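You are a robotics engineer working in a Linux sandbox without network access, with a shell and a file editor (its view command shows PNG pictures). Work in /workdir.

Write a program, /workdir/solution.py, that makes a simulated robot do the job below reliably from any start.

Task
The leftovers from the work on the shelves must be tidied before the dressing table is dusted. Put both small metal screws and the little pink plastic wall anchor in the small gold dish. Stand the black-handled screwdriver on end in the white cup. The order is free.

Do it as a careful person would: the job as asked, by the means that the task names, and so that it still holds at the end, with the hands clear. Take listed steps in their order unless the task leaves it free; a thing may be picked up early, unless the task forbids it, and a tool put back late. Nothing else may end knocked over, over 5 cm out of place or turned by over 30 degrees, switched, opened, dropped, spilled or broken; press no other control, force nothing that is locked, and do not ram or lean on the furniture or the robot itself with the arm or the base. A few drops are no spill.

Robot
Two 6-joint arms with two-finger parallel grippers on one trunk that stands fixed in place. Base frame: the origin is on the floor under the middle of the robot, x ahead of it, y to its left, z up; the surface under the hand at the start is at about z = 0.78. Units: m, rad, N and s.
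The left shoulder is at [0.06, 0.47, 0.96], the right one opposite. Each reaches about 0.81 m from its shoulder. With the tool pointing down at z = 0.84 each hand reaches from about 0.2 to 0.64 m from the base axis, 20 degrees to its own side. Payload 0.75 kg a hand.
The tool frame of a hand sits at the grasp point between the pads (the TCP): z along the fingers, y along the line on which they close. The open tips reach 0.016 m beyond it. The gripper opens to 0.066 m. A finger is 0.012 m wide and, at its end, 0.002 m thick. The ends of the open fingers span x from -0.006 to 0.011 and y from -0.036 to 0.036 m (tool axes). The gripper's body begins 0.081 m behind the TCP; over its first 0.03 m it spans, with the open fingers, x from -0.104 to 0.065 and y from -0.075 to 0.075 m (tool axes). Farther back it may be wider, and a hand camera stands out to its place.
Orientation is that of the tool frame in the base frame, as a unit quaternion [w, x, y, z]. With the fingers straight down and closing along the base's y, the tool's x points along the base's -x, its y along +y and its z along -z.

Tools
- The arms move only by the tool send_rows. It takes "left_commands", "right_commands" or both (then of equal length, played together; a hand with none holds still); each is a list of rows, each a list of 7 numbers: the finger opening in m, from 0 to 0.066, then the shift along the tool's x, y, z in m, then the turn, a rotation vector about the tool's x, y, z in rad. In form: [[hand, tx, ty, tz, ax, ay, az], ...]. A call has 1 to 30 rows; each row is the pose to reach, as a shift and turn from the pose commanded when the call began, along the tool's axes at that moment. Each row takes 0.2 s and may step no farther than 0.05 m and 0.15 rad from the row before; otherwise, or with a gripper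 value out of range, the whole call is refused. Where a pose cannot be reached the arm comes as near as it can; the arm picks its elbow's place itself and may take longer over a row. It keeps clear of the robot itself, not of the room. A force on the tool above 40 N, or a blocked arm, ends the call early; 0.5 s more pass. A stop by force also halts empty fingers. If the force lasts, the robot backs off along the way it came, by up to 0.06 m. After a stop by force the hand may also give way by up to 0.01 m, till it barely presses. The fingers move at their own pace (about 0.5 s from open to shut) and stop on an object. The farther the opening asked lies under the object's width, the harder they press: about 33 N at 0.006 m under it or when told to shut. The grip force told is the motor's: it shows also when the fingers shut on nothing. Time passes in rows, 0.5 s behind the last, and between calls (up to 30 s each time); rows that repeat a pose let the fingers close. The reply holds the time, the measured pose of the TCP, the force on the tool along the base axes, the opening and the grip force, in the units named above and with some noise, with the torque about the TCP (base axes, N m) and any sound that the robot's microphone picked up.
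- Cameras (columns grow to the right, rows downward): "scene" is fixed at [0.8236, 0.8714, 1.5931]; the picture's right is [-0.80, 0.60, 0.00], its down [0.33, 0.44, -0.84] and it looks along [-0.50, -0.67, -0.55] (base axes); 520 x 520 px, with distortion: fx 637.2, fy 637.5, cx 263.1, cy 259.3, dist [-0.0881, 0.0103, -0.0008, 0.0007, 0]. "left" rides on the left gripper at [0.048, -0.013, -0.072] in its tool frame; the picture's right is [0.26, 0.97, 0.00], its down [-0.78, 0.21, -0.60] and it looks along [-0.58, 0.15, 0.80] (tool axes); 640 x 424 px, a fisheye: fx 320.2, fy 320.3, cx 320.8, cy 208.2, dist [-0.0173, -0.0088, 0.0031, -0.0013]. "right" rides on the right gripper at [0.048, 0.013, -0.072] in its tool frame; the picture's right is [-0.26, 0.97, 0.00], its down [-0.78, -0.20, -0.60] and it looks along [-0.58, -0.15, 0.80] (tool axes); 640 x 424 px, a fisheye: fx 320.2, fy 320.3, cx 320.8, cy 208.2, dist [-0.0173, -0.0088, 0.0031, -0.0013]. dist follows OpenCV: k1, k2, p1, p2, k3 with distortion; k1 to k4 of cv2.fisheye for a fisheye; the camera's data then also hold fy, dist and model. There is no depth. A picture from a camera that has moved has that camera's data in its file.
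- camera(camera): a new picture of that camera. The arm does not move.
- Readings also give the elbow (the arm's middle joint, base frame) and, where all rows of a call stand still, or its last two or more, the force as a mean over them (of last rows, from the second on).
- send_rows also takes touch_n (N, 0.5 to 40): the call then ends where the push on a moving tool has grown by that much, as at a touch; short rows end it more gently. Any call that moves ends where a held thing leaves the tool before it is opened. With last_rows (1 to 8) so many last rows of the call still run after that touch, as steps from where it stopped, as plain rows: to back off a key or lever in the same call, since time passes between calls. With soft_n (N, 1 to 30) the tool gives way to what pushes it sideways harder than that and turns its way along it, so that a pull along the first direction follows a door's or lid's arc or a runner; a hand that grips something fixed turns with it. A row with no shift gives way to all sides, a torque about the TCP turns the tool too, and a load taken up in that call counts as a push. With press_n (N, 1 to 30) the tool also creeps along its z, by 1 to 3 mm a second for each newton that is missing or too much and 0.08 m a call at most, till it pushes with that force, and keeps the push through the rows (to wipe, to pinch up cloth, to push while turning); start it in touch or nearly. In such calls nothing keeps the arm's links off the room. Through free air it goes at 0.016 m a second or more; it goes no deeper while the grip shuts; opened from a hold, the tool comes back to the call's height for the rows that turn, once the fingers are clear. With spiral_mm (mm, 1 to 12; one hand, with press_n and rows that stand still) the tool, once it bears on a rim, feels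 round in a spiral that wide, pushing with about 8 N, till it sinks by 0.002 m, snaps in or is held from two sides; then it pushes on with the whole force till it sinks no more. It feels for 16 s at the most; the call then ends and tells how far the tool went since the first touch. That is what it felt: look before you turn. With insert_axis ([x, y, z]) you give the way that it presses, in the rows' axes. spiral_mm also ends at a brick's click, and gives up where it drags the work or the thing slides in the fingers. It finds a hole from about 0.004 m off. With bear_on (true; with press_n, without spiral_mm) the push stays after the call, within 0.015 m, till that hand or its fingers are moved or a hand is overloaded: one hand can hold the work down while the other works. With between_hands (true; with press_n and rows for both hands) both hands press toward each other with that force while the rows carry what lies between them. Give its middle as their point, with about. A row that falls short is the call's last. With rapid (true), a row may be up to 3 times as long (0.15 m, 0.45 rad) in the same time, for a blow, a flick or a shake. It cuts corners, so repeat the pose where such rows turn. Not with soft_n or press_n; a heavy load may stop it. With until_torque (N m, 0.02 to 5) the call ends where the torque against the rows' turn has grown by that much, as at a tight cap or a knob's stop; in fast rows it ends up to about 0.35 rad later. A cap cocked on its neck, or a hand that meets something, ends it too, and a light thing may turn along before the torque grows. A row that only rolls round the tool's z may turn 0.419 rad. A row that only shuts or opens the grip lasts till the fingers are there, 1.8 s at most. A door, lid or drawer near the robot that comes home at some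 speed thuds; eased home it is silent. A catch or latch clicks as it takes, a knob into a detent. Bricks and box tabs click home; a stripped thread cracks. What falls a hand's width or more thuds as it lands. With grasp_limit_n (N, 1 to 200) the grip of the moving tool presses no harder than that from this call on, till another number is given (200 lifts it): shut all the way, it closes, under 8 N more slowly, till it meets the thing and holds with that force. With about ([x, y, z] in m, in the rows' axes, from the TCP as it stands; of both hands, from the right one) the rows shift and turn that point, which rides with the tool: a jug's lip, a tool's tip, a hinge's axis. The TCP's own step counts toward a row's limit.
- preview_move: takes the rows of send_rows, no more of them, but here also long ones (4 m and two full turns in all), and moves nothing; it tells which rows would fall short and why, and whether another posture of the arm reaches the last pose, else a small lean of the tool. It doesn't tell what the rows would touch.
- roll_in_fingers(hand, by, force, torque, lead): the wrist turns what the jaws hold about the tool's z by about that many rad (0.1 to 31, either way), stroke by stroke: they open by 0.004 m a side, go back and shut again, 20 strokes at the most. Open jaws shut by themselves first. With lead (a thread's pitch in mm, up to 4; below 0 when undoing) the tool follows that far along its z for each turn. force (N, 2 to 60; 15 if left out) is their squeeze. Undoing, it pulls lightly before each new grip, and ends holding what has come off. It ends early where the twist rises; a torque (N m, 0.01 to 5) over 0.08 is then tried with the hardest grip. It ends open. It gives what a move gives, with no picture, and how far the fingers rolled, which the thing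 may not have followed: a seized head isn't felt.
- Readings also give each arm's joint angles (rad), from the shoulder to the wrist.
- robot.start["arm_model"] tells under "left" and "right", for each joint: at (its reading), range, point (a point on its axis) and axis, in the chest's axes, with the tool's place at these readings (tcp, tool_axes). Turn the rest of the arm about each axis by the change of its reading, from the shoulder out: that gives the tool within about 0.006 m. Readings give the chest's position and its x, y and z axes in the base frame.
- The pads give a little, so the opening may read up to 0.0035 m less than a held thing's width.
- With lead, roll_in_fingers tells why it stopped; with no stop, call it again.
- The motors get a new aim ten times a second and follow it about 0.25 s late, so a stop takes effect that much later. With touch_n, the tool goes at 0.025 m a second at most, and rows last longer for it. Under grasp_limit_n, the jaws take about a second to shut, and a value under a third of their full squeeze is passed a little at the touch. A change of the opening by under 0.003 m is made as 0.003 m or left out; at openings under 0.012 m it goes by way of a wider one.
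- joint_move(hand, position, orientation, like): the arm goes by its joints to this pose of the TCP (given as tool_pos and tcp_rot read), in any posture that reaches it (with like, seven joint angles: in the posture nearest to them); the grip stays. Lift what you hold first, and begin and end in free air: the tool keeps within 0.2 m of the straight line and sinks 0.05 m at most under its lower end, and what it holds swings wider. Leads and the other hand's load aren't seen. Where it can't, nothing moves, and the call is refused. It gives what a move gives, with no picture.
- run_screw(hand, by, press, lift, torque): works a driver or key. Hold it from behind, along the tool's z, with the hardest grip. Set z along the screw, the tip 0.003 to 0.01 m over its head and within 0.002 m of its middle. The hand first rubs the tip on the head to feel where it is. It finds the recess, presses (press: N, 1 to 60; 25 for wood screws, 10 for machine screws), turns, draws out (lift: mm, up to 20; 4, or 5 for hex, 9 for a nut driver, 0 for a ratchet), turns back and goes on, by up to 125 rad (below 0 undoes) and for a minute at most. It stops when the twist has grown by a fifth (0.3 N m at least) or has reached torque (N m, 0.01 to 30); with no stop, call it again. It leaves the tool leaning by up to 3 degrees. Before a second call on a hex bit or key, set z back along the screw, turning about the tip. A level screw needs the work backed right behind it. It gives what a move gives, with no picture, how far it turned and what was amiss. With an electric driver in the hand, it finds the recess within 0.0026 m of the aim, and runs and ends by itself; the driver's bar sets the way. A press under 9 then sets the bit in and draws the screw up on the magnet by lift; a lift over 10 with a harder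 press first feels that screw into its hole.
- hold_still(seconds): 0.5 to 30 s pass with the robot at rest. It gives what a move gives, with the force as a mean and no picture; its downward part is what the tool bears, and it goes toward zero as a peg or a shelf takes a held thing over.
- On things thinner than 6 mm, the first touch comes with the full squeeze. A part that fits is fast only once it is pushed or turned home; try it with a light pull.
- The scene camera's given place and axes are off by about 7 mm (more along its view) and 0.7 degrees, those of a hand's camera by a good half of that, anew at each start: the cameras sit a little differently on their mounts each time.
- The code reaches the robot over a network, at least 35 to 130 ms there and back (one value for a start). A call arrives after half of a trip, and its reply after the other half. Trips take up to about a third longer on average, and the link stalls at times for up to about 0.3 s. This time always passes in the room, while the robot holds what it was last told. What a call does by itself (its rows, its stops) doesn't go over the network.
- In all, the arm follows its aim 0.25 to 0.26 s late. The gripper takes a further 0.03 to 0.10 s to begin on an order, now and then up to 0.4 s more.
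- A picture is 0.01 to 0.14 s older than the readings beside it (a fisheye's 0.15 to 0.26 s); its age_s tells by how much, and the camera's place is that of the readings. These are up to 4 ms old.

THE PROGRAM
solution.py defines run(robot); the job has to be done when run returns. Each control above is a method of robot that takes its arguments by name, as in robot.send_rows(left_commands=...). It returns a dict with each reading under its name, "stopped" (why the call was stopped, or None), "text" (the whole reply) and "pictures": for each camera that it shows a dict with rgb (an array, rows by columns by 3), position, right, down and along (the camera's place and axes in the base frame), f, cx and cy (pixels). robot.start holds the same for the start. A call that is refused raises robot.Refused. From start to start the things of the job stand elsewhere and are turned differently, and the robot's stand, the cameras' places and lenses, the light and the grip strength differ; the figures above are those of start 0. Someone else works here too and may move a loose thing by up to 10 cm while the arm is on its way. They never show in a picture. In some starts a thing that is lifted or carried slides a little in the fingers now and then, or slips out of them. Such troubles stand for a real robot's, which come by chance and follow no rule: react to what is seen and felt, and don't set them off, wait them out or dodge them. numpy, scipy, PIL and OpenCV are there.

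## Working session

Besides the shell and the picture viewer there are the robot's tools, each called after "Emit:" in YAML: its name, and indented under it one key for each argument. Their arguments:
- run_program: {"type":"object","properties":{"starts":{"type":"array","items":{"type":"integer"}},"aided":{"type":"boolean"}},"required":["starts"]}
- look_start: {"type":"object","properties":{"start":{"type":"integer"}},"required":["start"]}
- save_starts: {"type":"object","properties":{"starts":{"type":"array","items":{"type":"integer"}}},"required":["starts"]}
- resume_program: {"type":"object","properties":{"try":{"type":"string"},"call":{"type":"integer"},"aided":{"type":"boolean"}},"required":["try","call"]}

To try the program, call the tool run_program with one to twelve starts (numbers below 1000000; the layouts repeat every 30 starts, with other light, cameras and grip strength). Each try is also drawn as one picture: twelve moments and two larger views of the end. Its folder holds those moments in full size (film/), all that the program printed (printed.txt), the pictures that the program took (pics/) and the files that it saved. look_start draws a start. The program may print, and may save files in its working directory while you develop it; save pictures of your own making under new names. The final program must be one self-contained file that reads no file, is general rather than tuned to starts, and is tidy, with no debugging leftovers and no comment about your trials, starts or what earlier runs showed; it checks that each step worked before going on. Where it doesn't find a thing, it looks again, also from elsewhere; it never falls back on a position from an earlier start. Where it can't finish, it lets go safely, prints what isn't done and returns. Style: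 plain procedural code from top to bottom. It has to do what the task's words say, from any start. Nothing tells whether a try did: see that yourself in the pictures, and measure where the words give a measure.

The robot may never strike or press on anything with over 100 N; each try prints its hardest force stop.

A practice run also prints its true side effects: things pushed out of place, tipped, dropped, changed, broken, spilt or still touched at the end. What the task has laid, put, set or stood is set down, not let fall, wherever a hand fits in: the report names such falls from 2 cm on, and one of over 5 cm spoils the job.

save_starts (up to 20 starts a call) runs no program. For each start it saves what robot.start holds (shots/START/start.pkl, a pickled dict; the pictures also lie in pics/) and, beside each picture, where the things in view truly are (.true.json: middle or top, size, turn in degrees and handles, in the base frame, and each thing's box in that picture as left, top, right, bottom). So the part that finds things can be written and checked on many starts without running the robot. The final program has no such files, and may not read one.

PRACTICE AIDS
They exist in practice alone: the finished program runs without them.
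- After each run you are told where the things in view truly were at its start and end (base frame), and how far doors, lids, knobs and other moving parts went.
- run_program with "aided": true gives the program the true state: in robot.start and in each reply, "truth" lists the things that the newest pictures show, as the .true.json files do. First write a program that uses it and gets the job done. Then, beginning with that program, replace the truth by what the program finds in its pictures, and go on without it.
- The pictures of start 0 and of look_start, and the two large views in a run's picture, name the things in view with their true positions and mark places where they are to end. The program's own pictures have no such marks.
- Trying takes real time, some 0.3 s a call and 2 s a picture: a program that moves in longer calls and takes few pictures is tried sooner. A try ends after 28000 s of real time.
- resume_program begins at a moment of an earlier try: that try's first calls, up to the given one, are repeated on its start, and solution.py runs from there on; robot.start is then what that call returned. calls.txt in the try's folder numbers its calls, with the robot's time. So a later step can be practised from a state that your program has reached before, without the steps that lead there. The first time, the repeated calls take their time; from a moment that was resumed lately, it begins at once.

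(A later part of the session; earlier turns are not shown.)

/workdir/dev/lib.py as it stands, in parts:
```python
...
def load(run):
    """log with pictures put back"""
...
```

Emit:
run_program:
  starts: [215,216,217,218,219,220,221,222,223,224,225,226]
  aided: false

```text
start 215: the program ran to its end; ended at 309 s after 229 calls; force stops 0; side effects: none; picture: runs/027_start215/film.png
truly, at the start (base frame, m): wood screw middle [0.452, 0.102, 0.784], turned -143.0 degrees; gilt dish middle [0.428, 0.227, 0.792], turned -41.0 degrees; wood screw middle [0.526, 0.165, 0.784], turned 169.0 degrees; wall anchor middle [0.328, -0.096, 0.783], turned -111.0 degrees; screwdriver middle [0.269, 0.087, 0.79], turned 116.0 degrees; brush cup middle [0.422, -0.268, 0.833], turned 83.0 degrees; polish cap middle [0.53, -0.03, 0.821], turned 90.0 degrees; nail polish middle [0.53, -0.03, 0.805], turned 90.0 degrees; lipstick cap middle [0.54, 0.13, 0.83], turned 90.0 degrees; makeup brush middle [0.59, -0.12, 0.796], turned -180.0 degrees; lipstick middle [0.54, 0.13, 0.814], turned 90.0 degrees; makeup brush middle [0.59, -0.18, 0.796], turned 176.0 degrees; polish cap middle [0.62, -0.05, 0.821], turned 110.0 degrees; lipstick cap middle [0.59, 0.05, 0.83], turned 90.0 degrees; middle table drawer middle [0.419, -0.051, 0.671], slid to 0.0 (shut 0.0, open 0.33); lipstick middle [0.59, 0.05, 0.814], turned 90.0 degrees
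truly, at the end (base frame, m): wood screw middle [0.435, 0.22, 0.788], turned -134.0 degrees; gilt dish middle [0.428, 0.227, 0.792], turned -41.0 degrees; wood screw middle [0.429, 0.227, 0.789], turned 117.0 degrees; wall anchor middle [0.417, 0.234, 0.789], turned -114.0 degrees; screwdriver middle [0.422, -0.278, 0.861], turned 87.0 degrees; brush cup middle [0.422, -0.268, 0.833], turned 83.0 degrees
truly, parts that move: middle table drawer slides from 0 (shut) to 330 (open) mm: 0 at the start, 0 to 0 on the way, 0 at the end; glass cleaner trigger turns from 0 (shut) to 20 (open) degrees: -0 at the start, -0 to -0 on the way, -0 at the end; soap pump slides from 0 (shut) to 13 (open) mm: -0 at the start, -0 to -0 on the way, -0 at the end; powder compact lid turns from 0 (shut) to 115 (open) degrees: -0 at the start, -0 to -0 on the way, -0 at the end

start 216: the program ran to its end; ended at 313 s after 247 calls; force stops 0; side effects: none; picture: runs/027_start216/film.png
truly, at the start (base frame, m): wood screw middle [0.418, 0.164, 0.784], turned 83.0 degrees; gilt dish middle [0.456, 0.255, 0.792], turned 84.0 degrees; wood screw middle [0.547, 0.222, 0.784], turned -40.0 degrees; wall anchor middle [0.408, 0.058, 0.783], turned -92.0 degrees; screwdriver middle [0.401, -0.109, 0.79], turned -13.0 degrees; brush cup middle [0.477, -0.227, 0.833], turned 60.0 degrees; polish cap middle [0.53, 0.02, 0.821], turned 90.0 degrees; lipstick cap middle [0.54, 0.18, 0.83], turned 90.0 degrees; lipstick middle [0.54, 0.18, 0.814], turned 90.0 degrees; nail polish middle [0.53, 0.02, 0.805], turned 90.0 degrees; makeup brush middle [0.59, -0.07, 0.796], turned -180.0 degrees; makeup brush middle [0.59, -0.13, 0.796], turned 176.0 degrees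; lipstick cap middle [0.59, 0.1, 0.83], turned 90.0 degrees; polish cap middle [0.62, 0.0, 0.821], turned 110.0 degrees; lipstick middle [0.59, 0.1, 0.814], turned 90.0 degrees; middle table drawer middle [0.419, -0.001, 0.671], slid to 0.0 (shut 0.0, open 0.33)
truly, at the end (base frame, m): wood screw middle [0.444, 0.255, 0.787], turned 94.0 degrees; gilt dish middle [0.456, 0.255, 0.792], turned 84.0 degrees; wood screw middle [0.468, 0.254, 0.787], turned -96.0 degrees; wall anchor middle [0.457, 0.255, 0.787], turned -90.0 degrees; screwdriver middle [0.473, -0.217, 0.861], turned -55.0 degrees; brush cup middle [0.477, -0.227, 0.833], turned 59.0 degrees
truly, parts that move: middle table drawer slides from 0 (shut) to 330 (open) mm: 0 at the start, 0 to 0 on the way, 0 at the end; soap pump slides from 0 (shut) to 13 (open) mm: -0 at the start, -0 to -0 on the way, -0 at the end; powder compact lid turns from 0 (shut) to 115 (open) degrees: -0 at the start, -0 to -0 on the way, -0 at the end

start 217: the program ran to its end; ended at 307 s after 229 calls; force stops 0; side effects: none; picture: runs/027_start217/film.png
truly, at the start (base frame, m): wood screw middle [0.274, 0.17, 0.784], turned 29.0 degrees; gilt dish middle [0.377, 0.305, 0.792], turned -30.0 degrees; wood screw middle [0.533, 0.236, 0.784], turned -139.0 degrees; wall anchor middle [0.264, 0.128, 0.783], turned 150.0 degrees; screwdriver middle [0.438, 0.083, 0.79], turned 11.0 degrees; brush cup middle [0.39, -0.28, 0.833], turned 149.0 degrees; polish cap middle [0.53, 0.02, 0.821], turned 90.0 degrees; lipstick cap middle [0.54, 0.18, 0.83], turned 90.0 degrees; nail polish middle [0.53, 0.02, 0.805], turned 90.0 degrees; lipstick middle [0.54, 0.18, 0.814], turned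 90.0 degrees; makeup brush middle [0.59, -0.07, 0.796], turned -180.0 degrees; makeup brush middle [0.59, -0.13, 0.796], turned 176.0 degrees; lipstick cap middle [0.59, 0.1, 0.83], turned 90.0 degrees; polish cap middle [0.62, 0.0, 0.821], turned 110.0 degrees; lipstick middle [0.59, 0.1, 0.814], turned 90.0 degrees; middle table drawer middle [0.419, -0.001, 0.671], slid to 0.0 (shut 0.0, open 0.33)
truly, at the end (base frame, m): wood screw middle [0.373, 0.316, 0.788], turned 31.0 degrees; gilt dish middle [0.379, 0.305, 0.792], turned -30.0 degrees; wood screw middle [0.382, 0.295, 0.788], turned -163.0 degrees; wall anchor middle [0.377, 0.305, 0.787], turned -164.0 degrees; screwdriver middle [0.388, -0.27, 0.862], turned -79.0 degrees; brush cup middle [0.39, -0.28, 0.833], turned 149.0 degrees
truly, parts that move: middle table drawer slides from 0 (shut) to 330 (open) mm: 0 at the start, 0 to 0 on the way, 0 at the end; soap pump slides from 0 (shut) to 13 (open) mm: -0 at the start, -0 to -0 on the way, -0 at the end; powder compact lid turns from 0 (shut) to 115 (open) degrees: -0 at the start, -0 to -0 on the way, -0 at the end

start 218: the program ran to its end; ended at 350 s after 248 calls; force stops 0; side effects: none; picture: runs/027_start218/film.png
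truly, at the start (base frame, m): wood screw middle [0.401, 0.005, 0.784], turned 81.0 degrees; gilt dish middle [0.476, 0.098, 0.792], turned -12.0 degrees; wood screw middle [0.443, -0.007, 0.784], turned 68.0 degrees; wall anchor middle [0.34, -0.027, 0.783], turned -35.0 degrees; screwdriver middle [0.38, -0.083, 0.79], turned -168.0 degrees; brush cup middle [0.476, -0.324, 0.833], turned -4.0 degrees; polish cap middle [0.58, -0.03, 0.821], turned 90.0 degrees; lipstick cap middle [0.59, 0.13, 0.83], turned 90.0 degrees; lipstick middle [0.59, 0.13, 0.814], turned 90.0 degrees; nail polish middle [0.58, -0.03, 0.805], turned 90.0 degrees; lipstick cap middle [0.64, 0.05, 0.83], turned 90.0 degrees; lipstick middle [0.64, 0.05, 0.814], turned 90.0 degrees; makeup brush middle [0.64, -0.18, 0.796], turned 176.0 degrees
truly, at the end (base frame, m): wood screw middle [0.488, 0.097, 0.788], turned 84.0 degrees; gilt dish middle [0.475, 0.099, 0.792], turned -13.0 degrees; wood screw middle [0.463, 0.103, 0.787], turned 65.0 degrees; wall anchor middle [0.474, 0.099, 0.787], turned 75.0 degrees; screwdriver middle [0.475, -0.335, 0.862], turned 83.0 degrees; brush cup middle [0.476, -0.324, 0.833], turned -4.0 degrees
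truly, parts that move: middle table drawer slides from 0 (shut) to 330 (open) mm: 0 at the start, 0 to 0 on the way, 0 at the end; soap pump slides from 0 (shut) to 13 (open) mm: -0 at the start, -0 to -0 on the way, -0 at the end

start 219: the program ran to its end; ended at 282 s after 213 calls; force stops 0; side effects: none; picture: runs/027_start219/film.png
truly, at the start (base frame, m): wood screw middle [0.377, 0.156, 0.784], turned -104.0 degrees; gilt dish middle [0.401, 0.272, 0.792], turned 114.0 degrees; wood screw middle [0.425, 0.184, 0.784], turned 107.0 degrees; wall anchor middle [0.319, -0.072, 0.783], turned -131.0 degrees; screwdriver middle [0.425, -0.155, 0.79], turned 89.0 degrees; brush cup middle [0.287, -0.29, 0.833], turned 55.0 degrees; polish cap middle [0.53, -0.08, 0.821], turned 90.0 degrees; lipstick cap middle [0.54, 0.08, 0.83], turned 90.0 degrees; lipstick middle [0.54, 0.08, 0.814], turned 90.0 degrees; nail polish middle [0.53, -0.08, 0.805], turned 90.0 degrees; makeup brush middle [0.59, -0.17, 0.796], turned -180.0 degrees; lipstick cap middle [0.59, 0.0, 0.83], turned 90.0 degrees; makeup brush middle [0.59, -0.23, 0.796], turned 176.0 degrees; polish cap middle [0.62, -0.1, 0.821], turned 110.0 degrees; middle table drawer middle [0.419, -0.101, 0.671], slid to 0.0 (shut 0.0, open 0.33); lipstick middle [0.59, 0.0, 0.814], turned 90.0 degrees
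truly, at the end (base frame, m): wood screw middle [0.408, 0.271, 0.788], turned -105.0 degrees; gilt dish middle [0.401, 0.272, 0.792], turned 114.0 degrees; wood screw middle [0.39, 0.272, 0.788], turned 94.0 degrees; wall anchor middle [0.401, 0.272, 0.787], turned -104.0 degrees; screwdriver middle [0.286, -0.301, 0.862], turned 105.0 degrees; brush cup middle [0.287, -0.29, 0.833], turned 55.0 degrees; bead bracelet middle [0.283, 0.753, 0.99], turned 90.0 degrees; bead bracelet middle [0.283, 0.767, 0.99], turned 90.0 degrees
truly, parts that move: middle table drawer slides from 0 (shut) to 330 (open) mm: 0 at the start, 0 to 0 on the way, 0 at the end; left table drawer slides from 0 (shut) to 330 (open) mm: 0 at the start, 0 to 0 on the way, 0 at the end; soap pump slides from 0 (shut) to 13 (open) mm: -0 at the start, -0 to -0 on the way, -0 at the end; powder compact lid turns from 0 (shut) to 115 (open) degrees: -0 at the start, -0 to -0 on the way, -0 at the end

start 220: the program ran to its end; ended at 292 s after 214 calls; force stops 0; side effects: none; picture: runs/027_start220/film.png
truly, at the start (base frame, m): wood screw middle [0.367, 0.028, 0.784], turned 10.0 degrees; gilt dish middle [0.282, 0.256, 0.792], turned -94.0 degrees; wood screw middle [0.485, 0.131, 0.784], turned 61.0 degrees; wall anchor middle [0.263, 0.037, 0.783], turned -125.0 degrees; screwdriver middle [0.4, -0.095, 0.79], turned 17.0 degrees; brush cup middle [0.351, -0.29, 0.833], turned -165.0 degrees; lipstick cap middle [0.54, 0.08, 0.83], turned 90.0 degrees; polish cap middle [0.53, -0.08, 0.821], turned 90.0 degrees; lipstick middle [0.54, 0.08, 0.814], turned 90.0 degrees; nail polish middle [0.53, -0.08, 0.805], turned 90.0 degrees; lipstick cap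 middle [0.59, 0.0, 0.83], turned 90.0 degrees; makeup brush middle [0.59, -0.17, 0.796], turned -180.0 degrees; lipstick cap middle [0.65, 0.11, 0.83], turned 90.0 degrees; lipstick middle [0.59, 0.0, 0.814], turned 90.0 degrees; makeup brush middle [0.59, -0.23, 0.796], turned 176.0 degrees; polish cap middle [0.62, -0.1, 0.821], turned 110.0 degrees
truly, at the end (base frame, m): wood screw middle [0.278, 0.245, 0.788], turned -30.0 degrees; gilt dish middle [0.282, 0.255, 0.792], turned -95.0 degrees; wood screw middle [0.285, 0.265, 0.788], turned -20.0 degrees; wall anchor middle [0.283, 0.256, 0.787], turned 165.0 degrees; screwdriver middle [0.351, -0.28, 0.861], turned -92.0 degrees; brush cup middle [0.351, -0.29, 0.833], turned -165.0 degrees
truly, parts that move: middle table drawer slides from 0 (shut) to 330 (open) mm: 0 at the start, 0 to 0 on the way, 0 at the end; left table drawer slides from 0 (shut) to 330 (open) mm: 0 at the start, 0 to 0 on the way, 0 at the end; soap pump slides from 0 (shut) to 13 (open) mm: -0 at the start, -0 to -0 on the way, -0 at the end; powder compact lid turns from 0 (shut) to 115 (open) degrees: -0 at the start, -0 to -0 on the way, -0 at the end

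start 221: the program ran to its end; ended at 317 s after 227 calls; force stops 0; side effects: none; picture: runs/027_start221/film.png
truly, at the start (base frame, m): wood screw middle [0.441, 0.067, 0.784], turned 72.0 degrees; gilt dish middle [0.405, 0.221, 0.792], turned 13.0 degrees; wood screw middle [0.48, 0.019, 0.784], turned 162.0 degrees; wall anchor middle [0.452, -0.061, 0.783], turned 101.0 degrees; screwdriver middle [0.351, 0.015, 0.79], turned 129.0 degrees; brush cup middle [0.283, -0.195, 0.833], turned -36.0 degrees; polish cap middle [0.53, -0.08, 0.821], turned 90.0 degrees; lipstick cap middle [0.54, 0.08, 0.83], turned 90.0 degrees; nail polish middle [0.53, -0.08, 0.805], turned 90.0 degrees; lipstick middle [0.54, 0.08, 0.814], turned 90.0 degrees; makeup brush middle [0.59, -0.17, 0.796], turned -180.0 degrees; makeup brush middle [0.59, -0.23, 0.796], turned 176.0 degrees; lipstick cap middle [0.59, 0.0, 0.83], turned 90.0 degrees; polish cap middle [0.62, -0.1, 0.821], turned 110.0 degrees; middle table drawer middle [0.419, -0.101, 0.671], slid to 0.0 (shut 0.0, open 0.33); lipstick middle [0.59, 0.0, 0.814], turned 90.0 degrees
truly, at the end (base frame, m): wood screw middle [0.413, 0.222, 0.788], turned 77.0 degrees; gilt dish middle [0.402, 0.223, 0.792], turned 16.0 degrees; wood screw middle [0.395, 0.225, 0.787], turned -118.0 degrees; wall anchor middle [0.401, 0.224, 0.787], turned 63.0 degrees; screwdriver middle [0.285, -0.205, 0.861], turned 100.0 degrees; brush cup middle [0.283, -0.195, 0.833], turned -36.0 degrees; cotton scrap middle [0.569, 0.52, 0.784], turned 90.0 degrees
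truly, parts that move: middle table drawer slides from 0 (shut) to 330 (open) mm: 0 at the start, 0 to 0 on the way, 0 at the end; glass cleaner trigger turns from 0 (shut) to 20 (open) degrees: -0 at the start, -0 to -0 on the way, -0 at the end; left table drawer slides from 0 (shut) to 330 (open) mm: 0 at the start, 0 to 0 on the way, 0 at the end; soap pump slides from 0 (shut) to 13 (open) mm: -0 at the start, -0 to -0 on the way, -0 at the end; powder compact lid turns from 0 (shut) to 115 (open) degrees: -0 at the start, -0 to -0 on the way, -0 at the end

start 222: the program ran to its end; ended at 418 s after 311 calls; force stops 0; side effects: none; picture: runs/027_start222/film.png
truly, at the start (base frame, m): wood screw middle [0.299, 0.092, 0.784], turned 89.0 degrees; gilt dish middle [0.305, 0.224, 0.792], turned 131.0 degrees; wood screw middle [0.495, 0.073, 0.784], turned -157.0 degrees; wall anchor middle [0.348, -0.037, 0.783], turned -65.0 degrees; screwdriver middle [0.429, 0.071, 0.79], turned 80.0 degrees; brush cup middle [0.383, -0.167, 0.833], turned 98.0 degrees; lipstick cap middle [0.54, 0.18, 0.83], turned 90.0 degrees; lipstick middle [0.54, 0.18, 0.814], turned 90.0 degrees; polish cap middle [0.53, 0.02, 0.821], turned 90.0 degrees; lipstick cap middle [0.59, 0.1, 0.83], turned 90.0 degrees; nail polish middle [0.53, 0.02, 0.805], turned 90.0 degrees; makeup brush middle [0.59, -0.07, 0.796], turned -180.0 degrees; makeup brush middle [0.59, -0.13, 0.796], turned 176.0 degrees; lipstick middle [0.59, 0.1, 0.814], turned 90.0 degrees; lipstick cap middle [0.65, 0.21, 0.83], turned 90.0 degrees; polish cap middle [0.62, 0.0, 0.821], turned 110.0 degrees
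truly, at the end (base frame, m): wood screw middle [0.289, 0.236, 0.788], turned 61.0 degrees; gilt dish middle [0.279, 0.24, 0.792], turned 139.0 degrees; wood screw middle [0.282, 0.238, 0.787], turned -120.0 degrees; wall anchor middle [0.27, 0.25, 0.787], turned -123.0 degrees; screwdriver middle [0.386, -0.177, 0.861], turned 107.0 degrees; brush cup middle [0.383, -0.167, 0.833], turned 98.0 degrees; lipstick cap middle [0.54, 0.18, 0.83], turned 90.0 degrees
truly, parts that move: middle table drawer slides from 0 (shut) to 330 (open) mm: 0 at the start, 0 to 0 on the way, 0 at the end; powder compact lid turns from 0 (shut) to 115 (open) degrees: -0 at the start, -0 to -0 on the way, -0 at the end; soap pump slides from 0 (shut) to 13 (open) mm: -0 at the start, -0 to -0 on the way, -0 at the end

start 223: the program ran to its end; ended at 317 s after 232 calls; force stops 0; side effects: none; picture: runs/027_start223/film.png
truly, at the start (base frame, m): wood screw middle [0.29, 0.161, 0.784], turned 37.0 degrees; gilt dish middle [0.323, 0.292, 0.792], turned -75.0 degrees; wood screw middle [0.504, 0.102, 0.784], turned 3.0 degrees; wall anchor middle [0.303, 0.118, 0.783], turned -116.0 degrees; screwdriver middle [0.362, -0.001, 0.79], turned 164.0 degrees; brush cup middle [0.277, -0.2, 0.833], turned -42.0 degrees; polish cap middle [0.53, 0.02, 0.821], turned 90.0 degrees; lipstick cap middle [0.54, 0.18, 0.83], turned 90.0 degrees; nail polish middle [0.53, 0.02, 0.805], turned 90.0 degrees; lipstick middle [0.54, 0.18, 0.814], turned 90.0 degrees; makeup brush middle [0.59, -0.07, 0.796], turned -180.0 degrees; makeup brush middle [0.59, -0.13, 0.796], turned 176.0 degrees; lipstick cap middle [0.59, 0.1, 0.83], turned 90.0 degrees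; polish cap middle [0.62, 0.0, 0.821], turned 110.0 degrees; middle table drawer middle [0.419, -0.001, 0.671], slid to 0.0 (shut 0.0, open 0.33); lipstick middle [0.59, 0.1, 0.814], turned 90.0 degrees
truly, at the end (base frame, m): wood screw middle [0.312, 0.289, 0.788], turned -76.0 degrees; gilt dish middle [0.323, 0.292, 0.792], turned -75.0 degrees; wood screw middle [0.335, 0.293, 0.787], turned 92.0 degrees; wall anchor middle [0.323, 0.292, 0.787], turned -77.0 degrees; screwdriver middle [0.279, -0.19, 0.862], turned -99.0 degrees; brush cup middle [0.277, -0.2, 0.833], turned -42.0 degrees
truly, parts that move: middle table drawer slides from 0 (shut) to 330 (open) mm: 0 at the start, 0 to 0 on the way, 0 at the end; soap pump slides from 0 (shut) to 13 (open) mm: -0 at the start, -0 to -0 on the way, -0 at the end

start 224: the program ran to its end; ended at 390 s after 299 calls; force stops 0; side effects: none; picture: runs/027_start224/film.png
truly, at the start (base frame, m): wood screw middle [0.356, 0.009, 0.784], turned 40.0 degrees; gilt dish middle [0.448, 0.222, 0.792], turned 125.0 degrees; wood screw middle [0.497, 0.01, 0.784], turned 170.0 degrees; wall anchor middle [0.442, 0.024, 0.783], turned 148.0 degrees; screwdriver middle [0.405, -0.049, 0.79], turned -170.0 degrees; brush cup middle [0.376, -0.239, 0.833], turned 116.0 degrees; lipstick cap middle [0.54, 0.13, 0.83], turned 90.0 degrees; polish cap middle [0.53, -0.03, 0.821], turned 90.0 degrees; lipstick middle [0.54, 0.13, 0.814], turned 90.0 degrees; nail polish middle [0.53, -0.03, 0.805], turned 90.0 degrees; lipstick cap middle [0.59, 0.05, 0.83], turned 90.0 degrees; makeup brush middle [0.59, -0.12, 0.796], turned -180.0 degrees; makeup brush middle [0.59, -0.18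, 0.796], turned 176.0 degrees; lipstick middle [0.59, 0.05, 0.814], turned 90.0 degrees; polish cap middle [0.62, -0.05, 0.821], turned 110.0 degrees; middle table drawer middle [0.419, -0.051, 0.671], slid to 0.0 (shut 0.0, open 0.33)
truly, at the end (base frame, m): wood screw middle [0.455, 0.217, 0.788], turned 46.0 degrees; gilt dish middle [0.447, 0.223, 0.792], turned 125.0 degrees; wood screw middle [0.445, 0.224, 0.788], turned -134.0 degrees; wall anchor middle [0.44, 0.235, 0.787], turned -149.0 degrees; screwdriver middle [0.38, -0.249, 0.861], turned 109.0 degrees; brush cup middle [0.376, -0.239, 0.833], turned 116.0 degrees
truly, parts that move: middle table drawer slides from 0 (shut) to 330 (open) mm: 0 at the start, 0 to 0 on the way, 0 at the end; glass cleaner trigger turns from 0 (shut) to 20 (open) degrees: -0 at the start, -0 to -0 on the way, -0 at the end; soap pump slides from 0 (shut) to 13 (open) mm: -0 at the start, -0 to -0 on the way, -0 at the end; powder compact lid turns from 0 (shut) to 115 (open) degrees: -0 at the start, -0 to -0 on the way, -0 at the end

start 225: the program ran to its end; ended at 314 s after 232 calls; force stops 0; side effects: none; picture: runs/027_start225/film.png
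truly, at the start (base frame, m): wood screw middle [0.323, -0.055, 0.784], turned -81.0 degrees; gilt dish middle [0.392, 0.294, 0.792], turned -119.0 degrees; wood screw middle [0.467, 0.148, 0.784], turned -133.0 degrees; wall anchor middle [0.366, -0.106, 0.783], turned -35.0 degrees; screwdriver middle [0.331, 0.099, 0.79], turned 119.0 degrees; brush cup middle [0.311, -0.231, 0.833], turned -91.0 degrees; polish cap middle [0.53, -0.03, 0.821], turned 90.0 degrees; lipstick cap middle [0.54, 0.13, 0.83], turned 90.0 degrees; nail polish middle [0.53, -0.03, 0.805], turned 90.0 degrees; lipstick middle [0.54, 0.13, 0.814], turned 90.0 degrees; makeup brush middle [0.59, -0.12, 0.796], turned -180.0 degrees; makeup brush middle [0.59, -0.18, 0.796], turned 176.0 degrees; lipstick cap middle [0.59, 0.05, 0.83], turned 90.0 degrees; polish cap middle [0.62, -0.05, 0.821], turned 110.0 degrees; middle table drawer middle [0.419, -0.051, 0.671], slid to 0.0 (shut 0.0, open 0.33); lipstick middle [0.59, 0.05, 0.814], turned 90.0 degrees
truly, at the end (base frame, m): wood screw middle [0.401, 0.293, 0.788], turned -101.0 degrees; gilt dish middle [0.392, 0.295, 0.792], turned -119.0 degrees; wood screw middle [0.382, 0.294, 0.788], turned -86.0 degrees; wall anchor middle [0.394, 0.295, 0.787], turned 80.0 degrees; screwdriver middle [0.312, -0.241, 0.861], turned 91.0 degrees; brush cup middle [0.311, -0.231, 0.833], turned -91.0 degrees; bead bracelet middle [0.282, 0.803, 0.99], turned 90.0 degrees; bead bracelet middle [0.282, 0.817, 0.99], turned 90.0 degrees
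truly, parts that move: middle table drawer slides from 0 (shut) to 330 (open) mm: 0 at the start, 0 to 0 on the way, 0 at the end; glass cleaner trigger turns from 0 (shut) to 20 (open) degrees: -0 at the start, -0 to -0 on the way, -0 at the end; soap pump slides from 0 (shut) to 13 (open) mm: -0 at the start, -0 to -0 on the way, -0 at the end; powder compact lid turns from 0 (shut) to 115 (open) degrees: -0 at the start, -0 to -0 on the way, -0 at the end

start 226: the program ran to its end; ended at 367 s after 274 calls; force stops 0; side effects: none; picture: runs/027_start226/film.png
truly, at the start (base frame, m): wood screw middle [0.333, 0.085, 0.784], turned 98.0 degrees; gilt dish middle [0.415, 0.258, 0.792], turned -52.0 degrees; wood screw middle [0.383, 0.075, 0.784], turned -105.0 degrees; wall anchor middle [0.412, -0.09, 0.783], turned -65.0 degrees; screwdriver middle [0.454, -0.006, 0.79], turned -85.0 degrees; brush cup middle [0.475, -0.235, 0.833], turned 143.0 degrees; polish cap middle [0.58, -0.03, 0.821], turned 90.0 degrees; lipstick cap middle [0.59, 0.13, 0.83], turned 90.0 degrees; nail polish middle [0.58, -0.03, 0.805], turned 90.0 degrees; lipstick middle [0.59, 0.13, 0.814], turned 90.0 degrees; makeup brush middle [0.64, -0.12, 0.796], turned -180.0 degrees; makeup brush middle [0.64, -0.18, 0.796], turned 176.0 degrees
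truly, at the end (base frame, m): wood screw middle [0.404, 0.249, 0.788], turned 139.0 degrees; gilt dish middle [0.415, 0.258, 0.792], turned -52.0 degrees; wood screw middle [0.425, 0.264, 0.788], turned -63.0 degrees; wall anchor middle [0.417, 0.256, 0.787], turned 122.0 degrees; screwdriver middle [0.471, -0.225, 0.861], turned -66.0 degrees; brush cup middle [0.475, -0.235, 0.833], turned 143.0 degrees; bead bracelet middle [0.333, 0.803, 0.99], turned 90.0 degrees; bead bracelet middle [0.333, 0.817, 0.99], turned 90.0 degrees
truly, parts that move: middle table drawer slides from 0 (shut) to 330 (open) mm: 0 at the start, 0 to 0 on the way, 0 at the end; left table drawer slides from 0 (shut) to 330 (open) mm: 0 at the start, 0 to 0 on the way, 0 at the end; powder compact lid turns from 0 (shut) to 115 (open) degrees: -0 at the start, -0 to -0 on the way, -0 at the end; soap pump slides from 0 (shut) to 13 (open) mm: -0 at the start, -0 to -0 on the way, -0 at the end
```

```bash
cd /workdir && cat runs/027_start*/printed.txt; ls runs/027_start222; grep -v -E "s (send_rows|hold_still|camera)$" runs/027_start2*/calls.txt | head; python - <<'EOF'
import glob,json,os,numpy as np
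for d in sorted(glob.glob('/workdir/runs/027_*')):
    fs=sorted((f for f in glob.glob(d+'/pics/*.json') if 'true' not in f and not os.path.basename(f).startswith('000')),key=lambda f:int(os.path.basename(f).split('_')[0]))[16:]
    out=[]
    for f in fs:
        j=json.load(open(f));p=np.array(j['position'])
        out.append('%s%d,%d,%d'%(os.path.basename(f).split('_')[1][0].upper(),*np.round([p[0]*100,p[1]*100,(p[2]-0.78)*100])))
    print(d[-3:],len(fs),' '.join(out))
EOF
```

```text
calls.txt
film
film.png
pics
printed.txt
solution.py
215 19 L44,7,15 L42,18,14 L42,18,10 L45,20,24 L41,18,11 L46,21,29 L38,18,31 L37,27,34 L40,26,24 L35,0,12 L44,32,13 L44,30,8 L45,27,24 R43,-23,31 R33,-7,11 R31,-4,6 R41,-31,37 R41,-30,30 R38,-29,32
216 19 L49,28,13 L46,33,13 L46,32,8 L43,29,25 L41,20,15 L51,7,15 L47,19,14 L47,20,9 L50,24,25 L42,2,15 L47,21,15 L47,21,10 L49,23,24 R45,-24,32 R25,-5,11 R28,-6,6 R47,-18,36 R48,-19,29 R52,-24,33
217 18 L54,22,16 L36,27,15 L36,27,10 L38,27,24 L25,14,15 L35,28,15 L35,28,10 L40,27,24 L23,14,15 L34,28,15 L34,28,10 L39,27,24 R36,-29,31 R27,6,11 R30,7,6 R40,-25,37 R40,-25,30 R42,-25,32
218 21 L45,1,15 L47,2,27 L35,9,27 L51,10,11 L48,19,11 L47,17,7 L49,13,24 L40,6,14 L47,15,14 L47,15,9 L43,9,24 L37,-5,15 L47,14,14 L47,14,9 L43,9,24 R44,-34,32 R51,-8,14 R50,-9,8 R46,-33,35 R46,-32,28 R44,-35,32
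219 18 L38,20,15 L41,32,14 L41,32,10 L39,31,24 L40,21,15 L38,32,14 L38,32,10 L39,31,24 L33,-8,16 L41,25,16 L41,24,11 L44,29,25 R27,-33,31 R41,-32,11 R41,-29,6 R29,-32,37 R28,-32,30 R26,-33,33
220 18 L32,1,14 L24,25,14 L24,25,10 L25,22,24 L48,11,15 L25,26,15 L24,26,10 L25,22,24 L27,3,15 L26,25,15 L25,25,10 L25,22,24 R35,-34,31 R27,-13,13 R29,-12,8 R36,-28,36 R36,-28,30 R37,-25,32
221 18 L44,10,15 L41,26,14 L41,26,9 L39,25,24 L47,2,16 L39,24,15 L39,25,11 L39,25,22 L42,3,12 L43,30,13 L42,28,8 L43,24,24 R32,-17,30 R44,-12,11 R42,-10,6 R27,-22,37 R27,-22,30 R25,-22,31
222 31 L51,10,15 L50,10,15 L34,23,28 L35,24,31 L42,23,34 L32,19,25 L26,22,24 L26,22,24 L31,27,24 L38,25,23 L28,13,15 L28,14,28 L28,16,31 L34,8,15 L30,28,14 L30,28,9 L27,28,24 L30,3,13 L32,32,13 L31,31,8 L31,27,24 R36,-18,32 R40,-8,11 R40,-5,6 R38,-19,37 R38,-18,30 R37,-20,33 L34,19,15 L29,24,16 L29,23,11 L29,21,25
223 20 L44,8,14 L34,23,14 L34,23,9 L36,28,24 L26,12,15 L30,11,28 L25,11,15 L30,30,15 L29,31,10 L28,28,24 L31,15,14 L30,33,14 L30,33,10 L28,28,24 R26,-24,32 R47,-6,14 R46,-7,8 R30,-21,36 R31,-22,29 R30,-16,32
224 21 L41,2,12 L41,2,12 L34,-2,16 L44,17,15 L44,18,10 L47,19,26 L39,4,15 L40,19,14 L41,20,10 L47,19,25 R35,-27,32 R49,-5,15 R49,-5,9 R36,-24,33 R35,-23,26 R36,-28,32 L41,2,13 L46,3,11 L39,15,12 L40,16,7 L49,23,25
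225 18 L30,1,15 L40,36,14 L40,35,9 L37,33,24 L47,18,15 L36,33,15 L36,34,10 L37,32,24 L37,-7,15 L37,31,15 L38,32,11 L36,32,25 R28,-24,32 R40,-5,11 R39,-3,6 R30,-27,37 R30,-26,30 R28,-26,33
226 23 L32,12,15 L37,27,14 L37,27,9 L39,24,25 L38,11,15 L30,12,15 L39,30,14 L39,30,10 L39,24,25 L36,-1,12 L47,19,13 L46,20,8 L45,24,25 R52,-24,31 R45,4,15 R45,6,10 R29,-9,29 R45,-26,33 R25,-9,13 R26,-9,7 R48,-22,36 R48,-22,29 R51,-24,33
```

View /workdir/runs/027_start222/film.png

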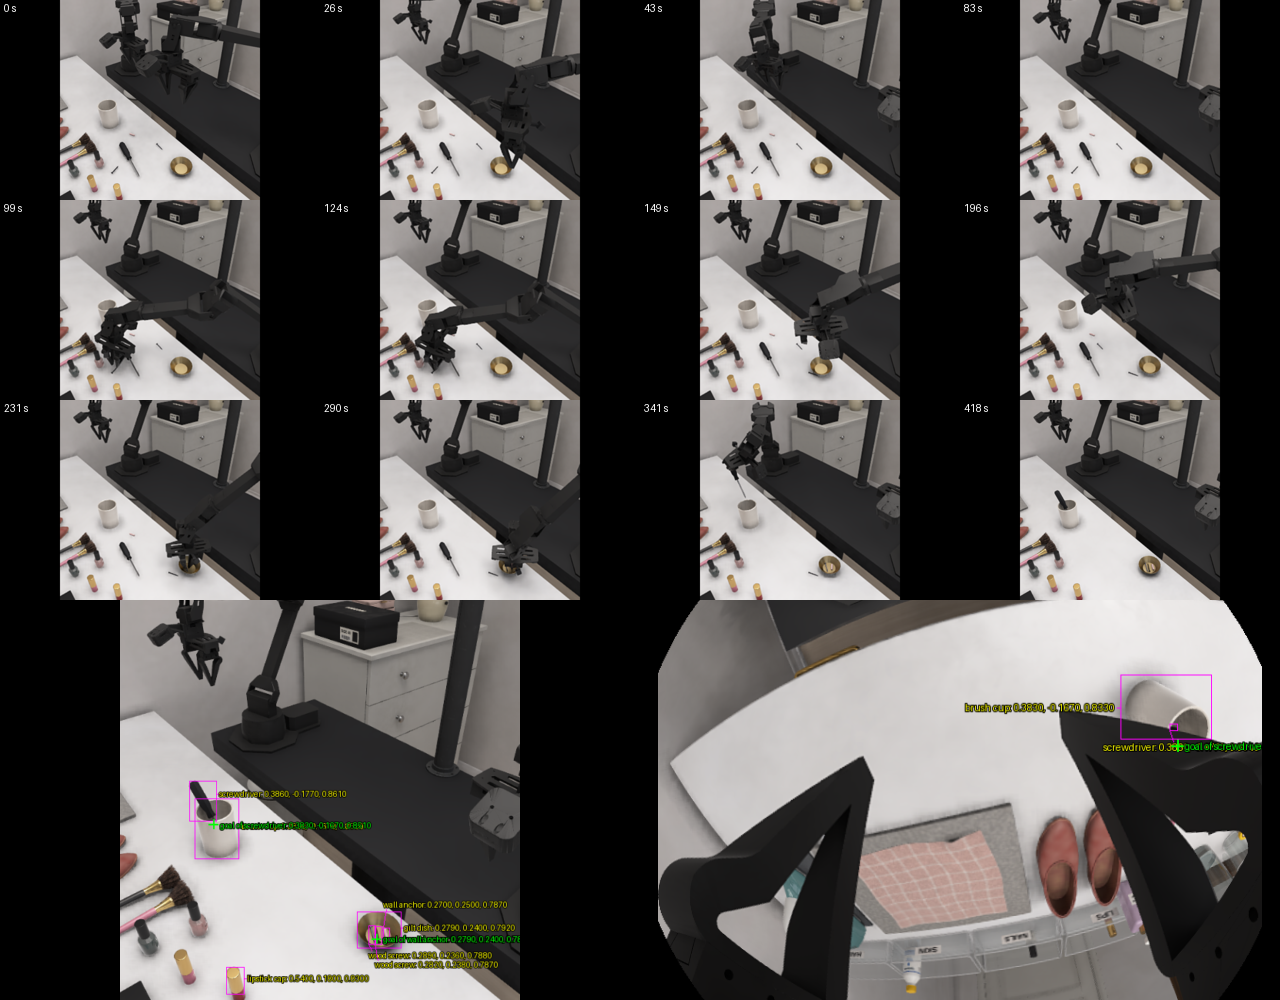

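```bash
cd /workdir && python - <<'EOF'
import glob,os,cv2,numpy as np
sel={'215':(4,5,7,8),'216':(4,5,6,8),'218':(0,1,2,3),'223':(4,5,6,7),'224':(0,1,16,17)}
rows=[]
for k,idx in sel.items():
    fs=sorted((f for f in glob.glob(f'/workdir/runs/027_start{k}/pics/*.png') if not os.path.basename(f).startswith('000')),key=lambda f:int(os.path.basename(f).split('_')[0]))[16:]
    T=[l.split()[1] for l in open(f'/workdir/runs/027_start{k}/calls.txt') if l.strip().endswith('camera')][16:]
    row=[]
    for i in idx:
        im=cv2.imread(fs[i])[10:280,140:500].copy();cv2.putText(im,f'{k} {T[i]}s',(4,18),0,0.6,(0,0,255),2);row.append(cv2.resize(im,(320,240),interpolation=cv2.INTER_AREA))
    rows.append(np.hstack(row))
cv2.imwrite('/workdir/view/ev.png',np.vstack(rows))
EOF
cmp solution.py runs/027_start226/solution.py && echo same
```

```text
same
```

View /workdir/view/ev.png

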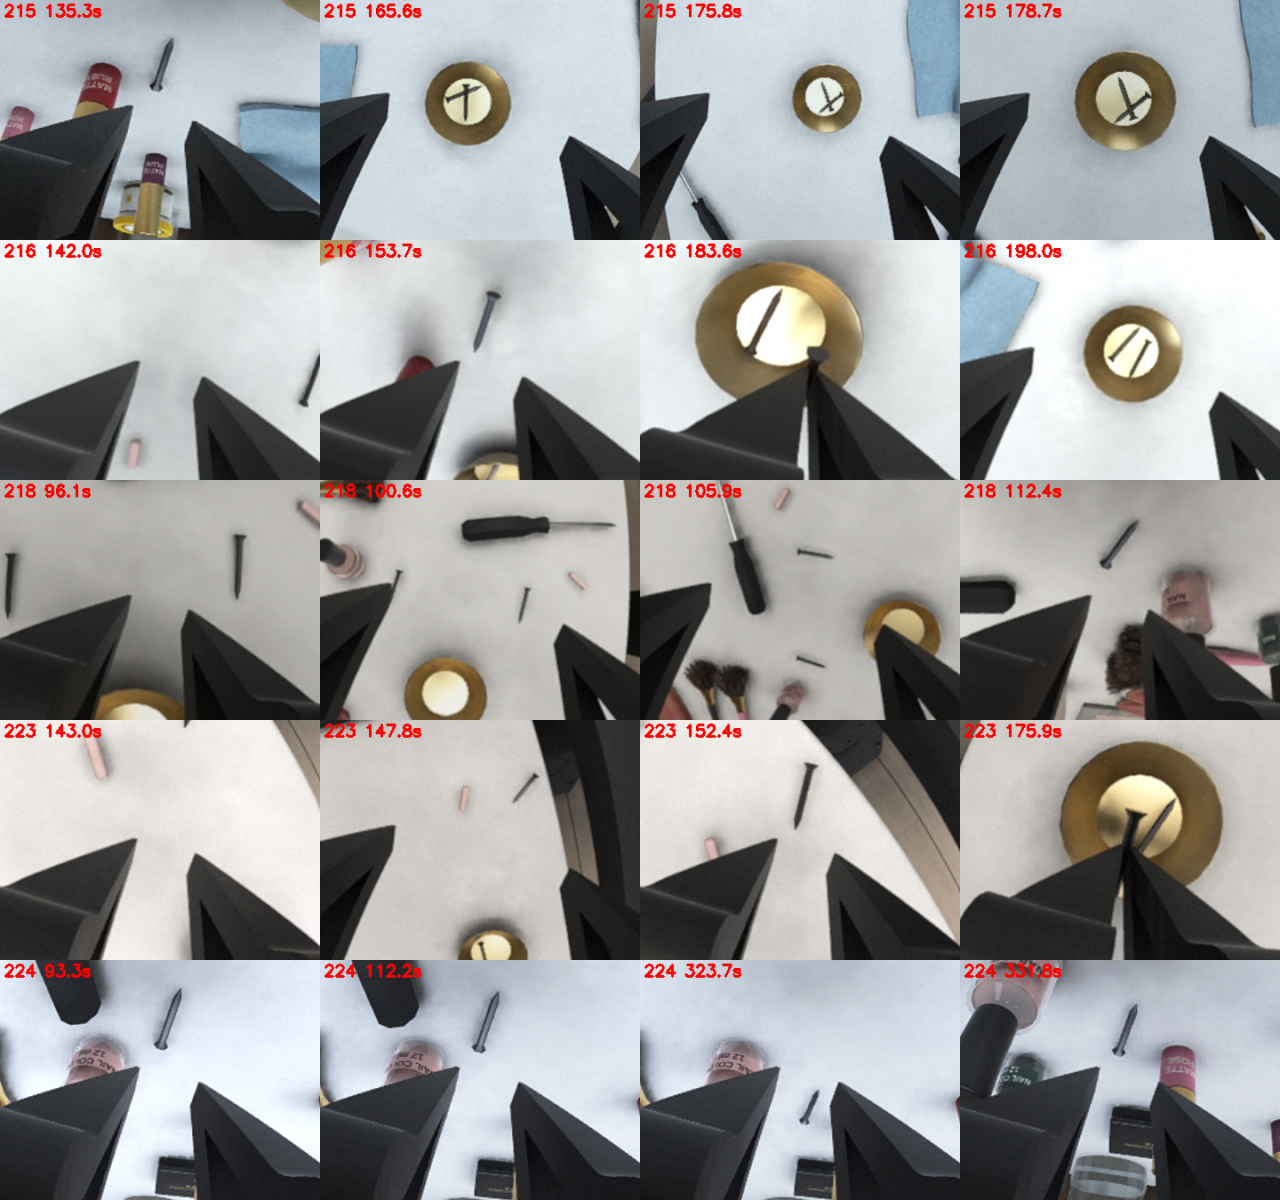

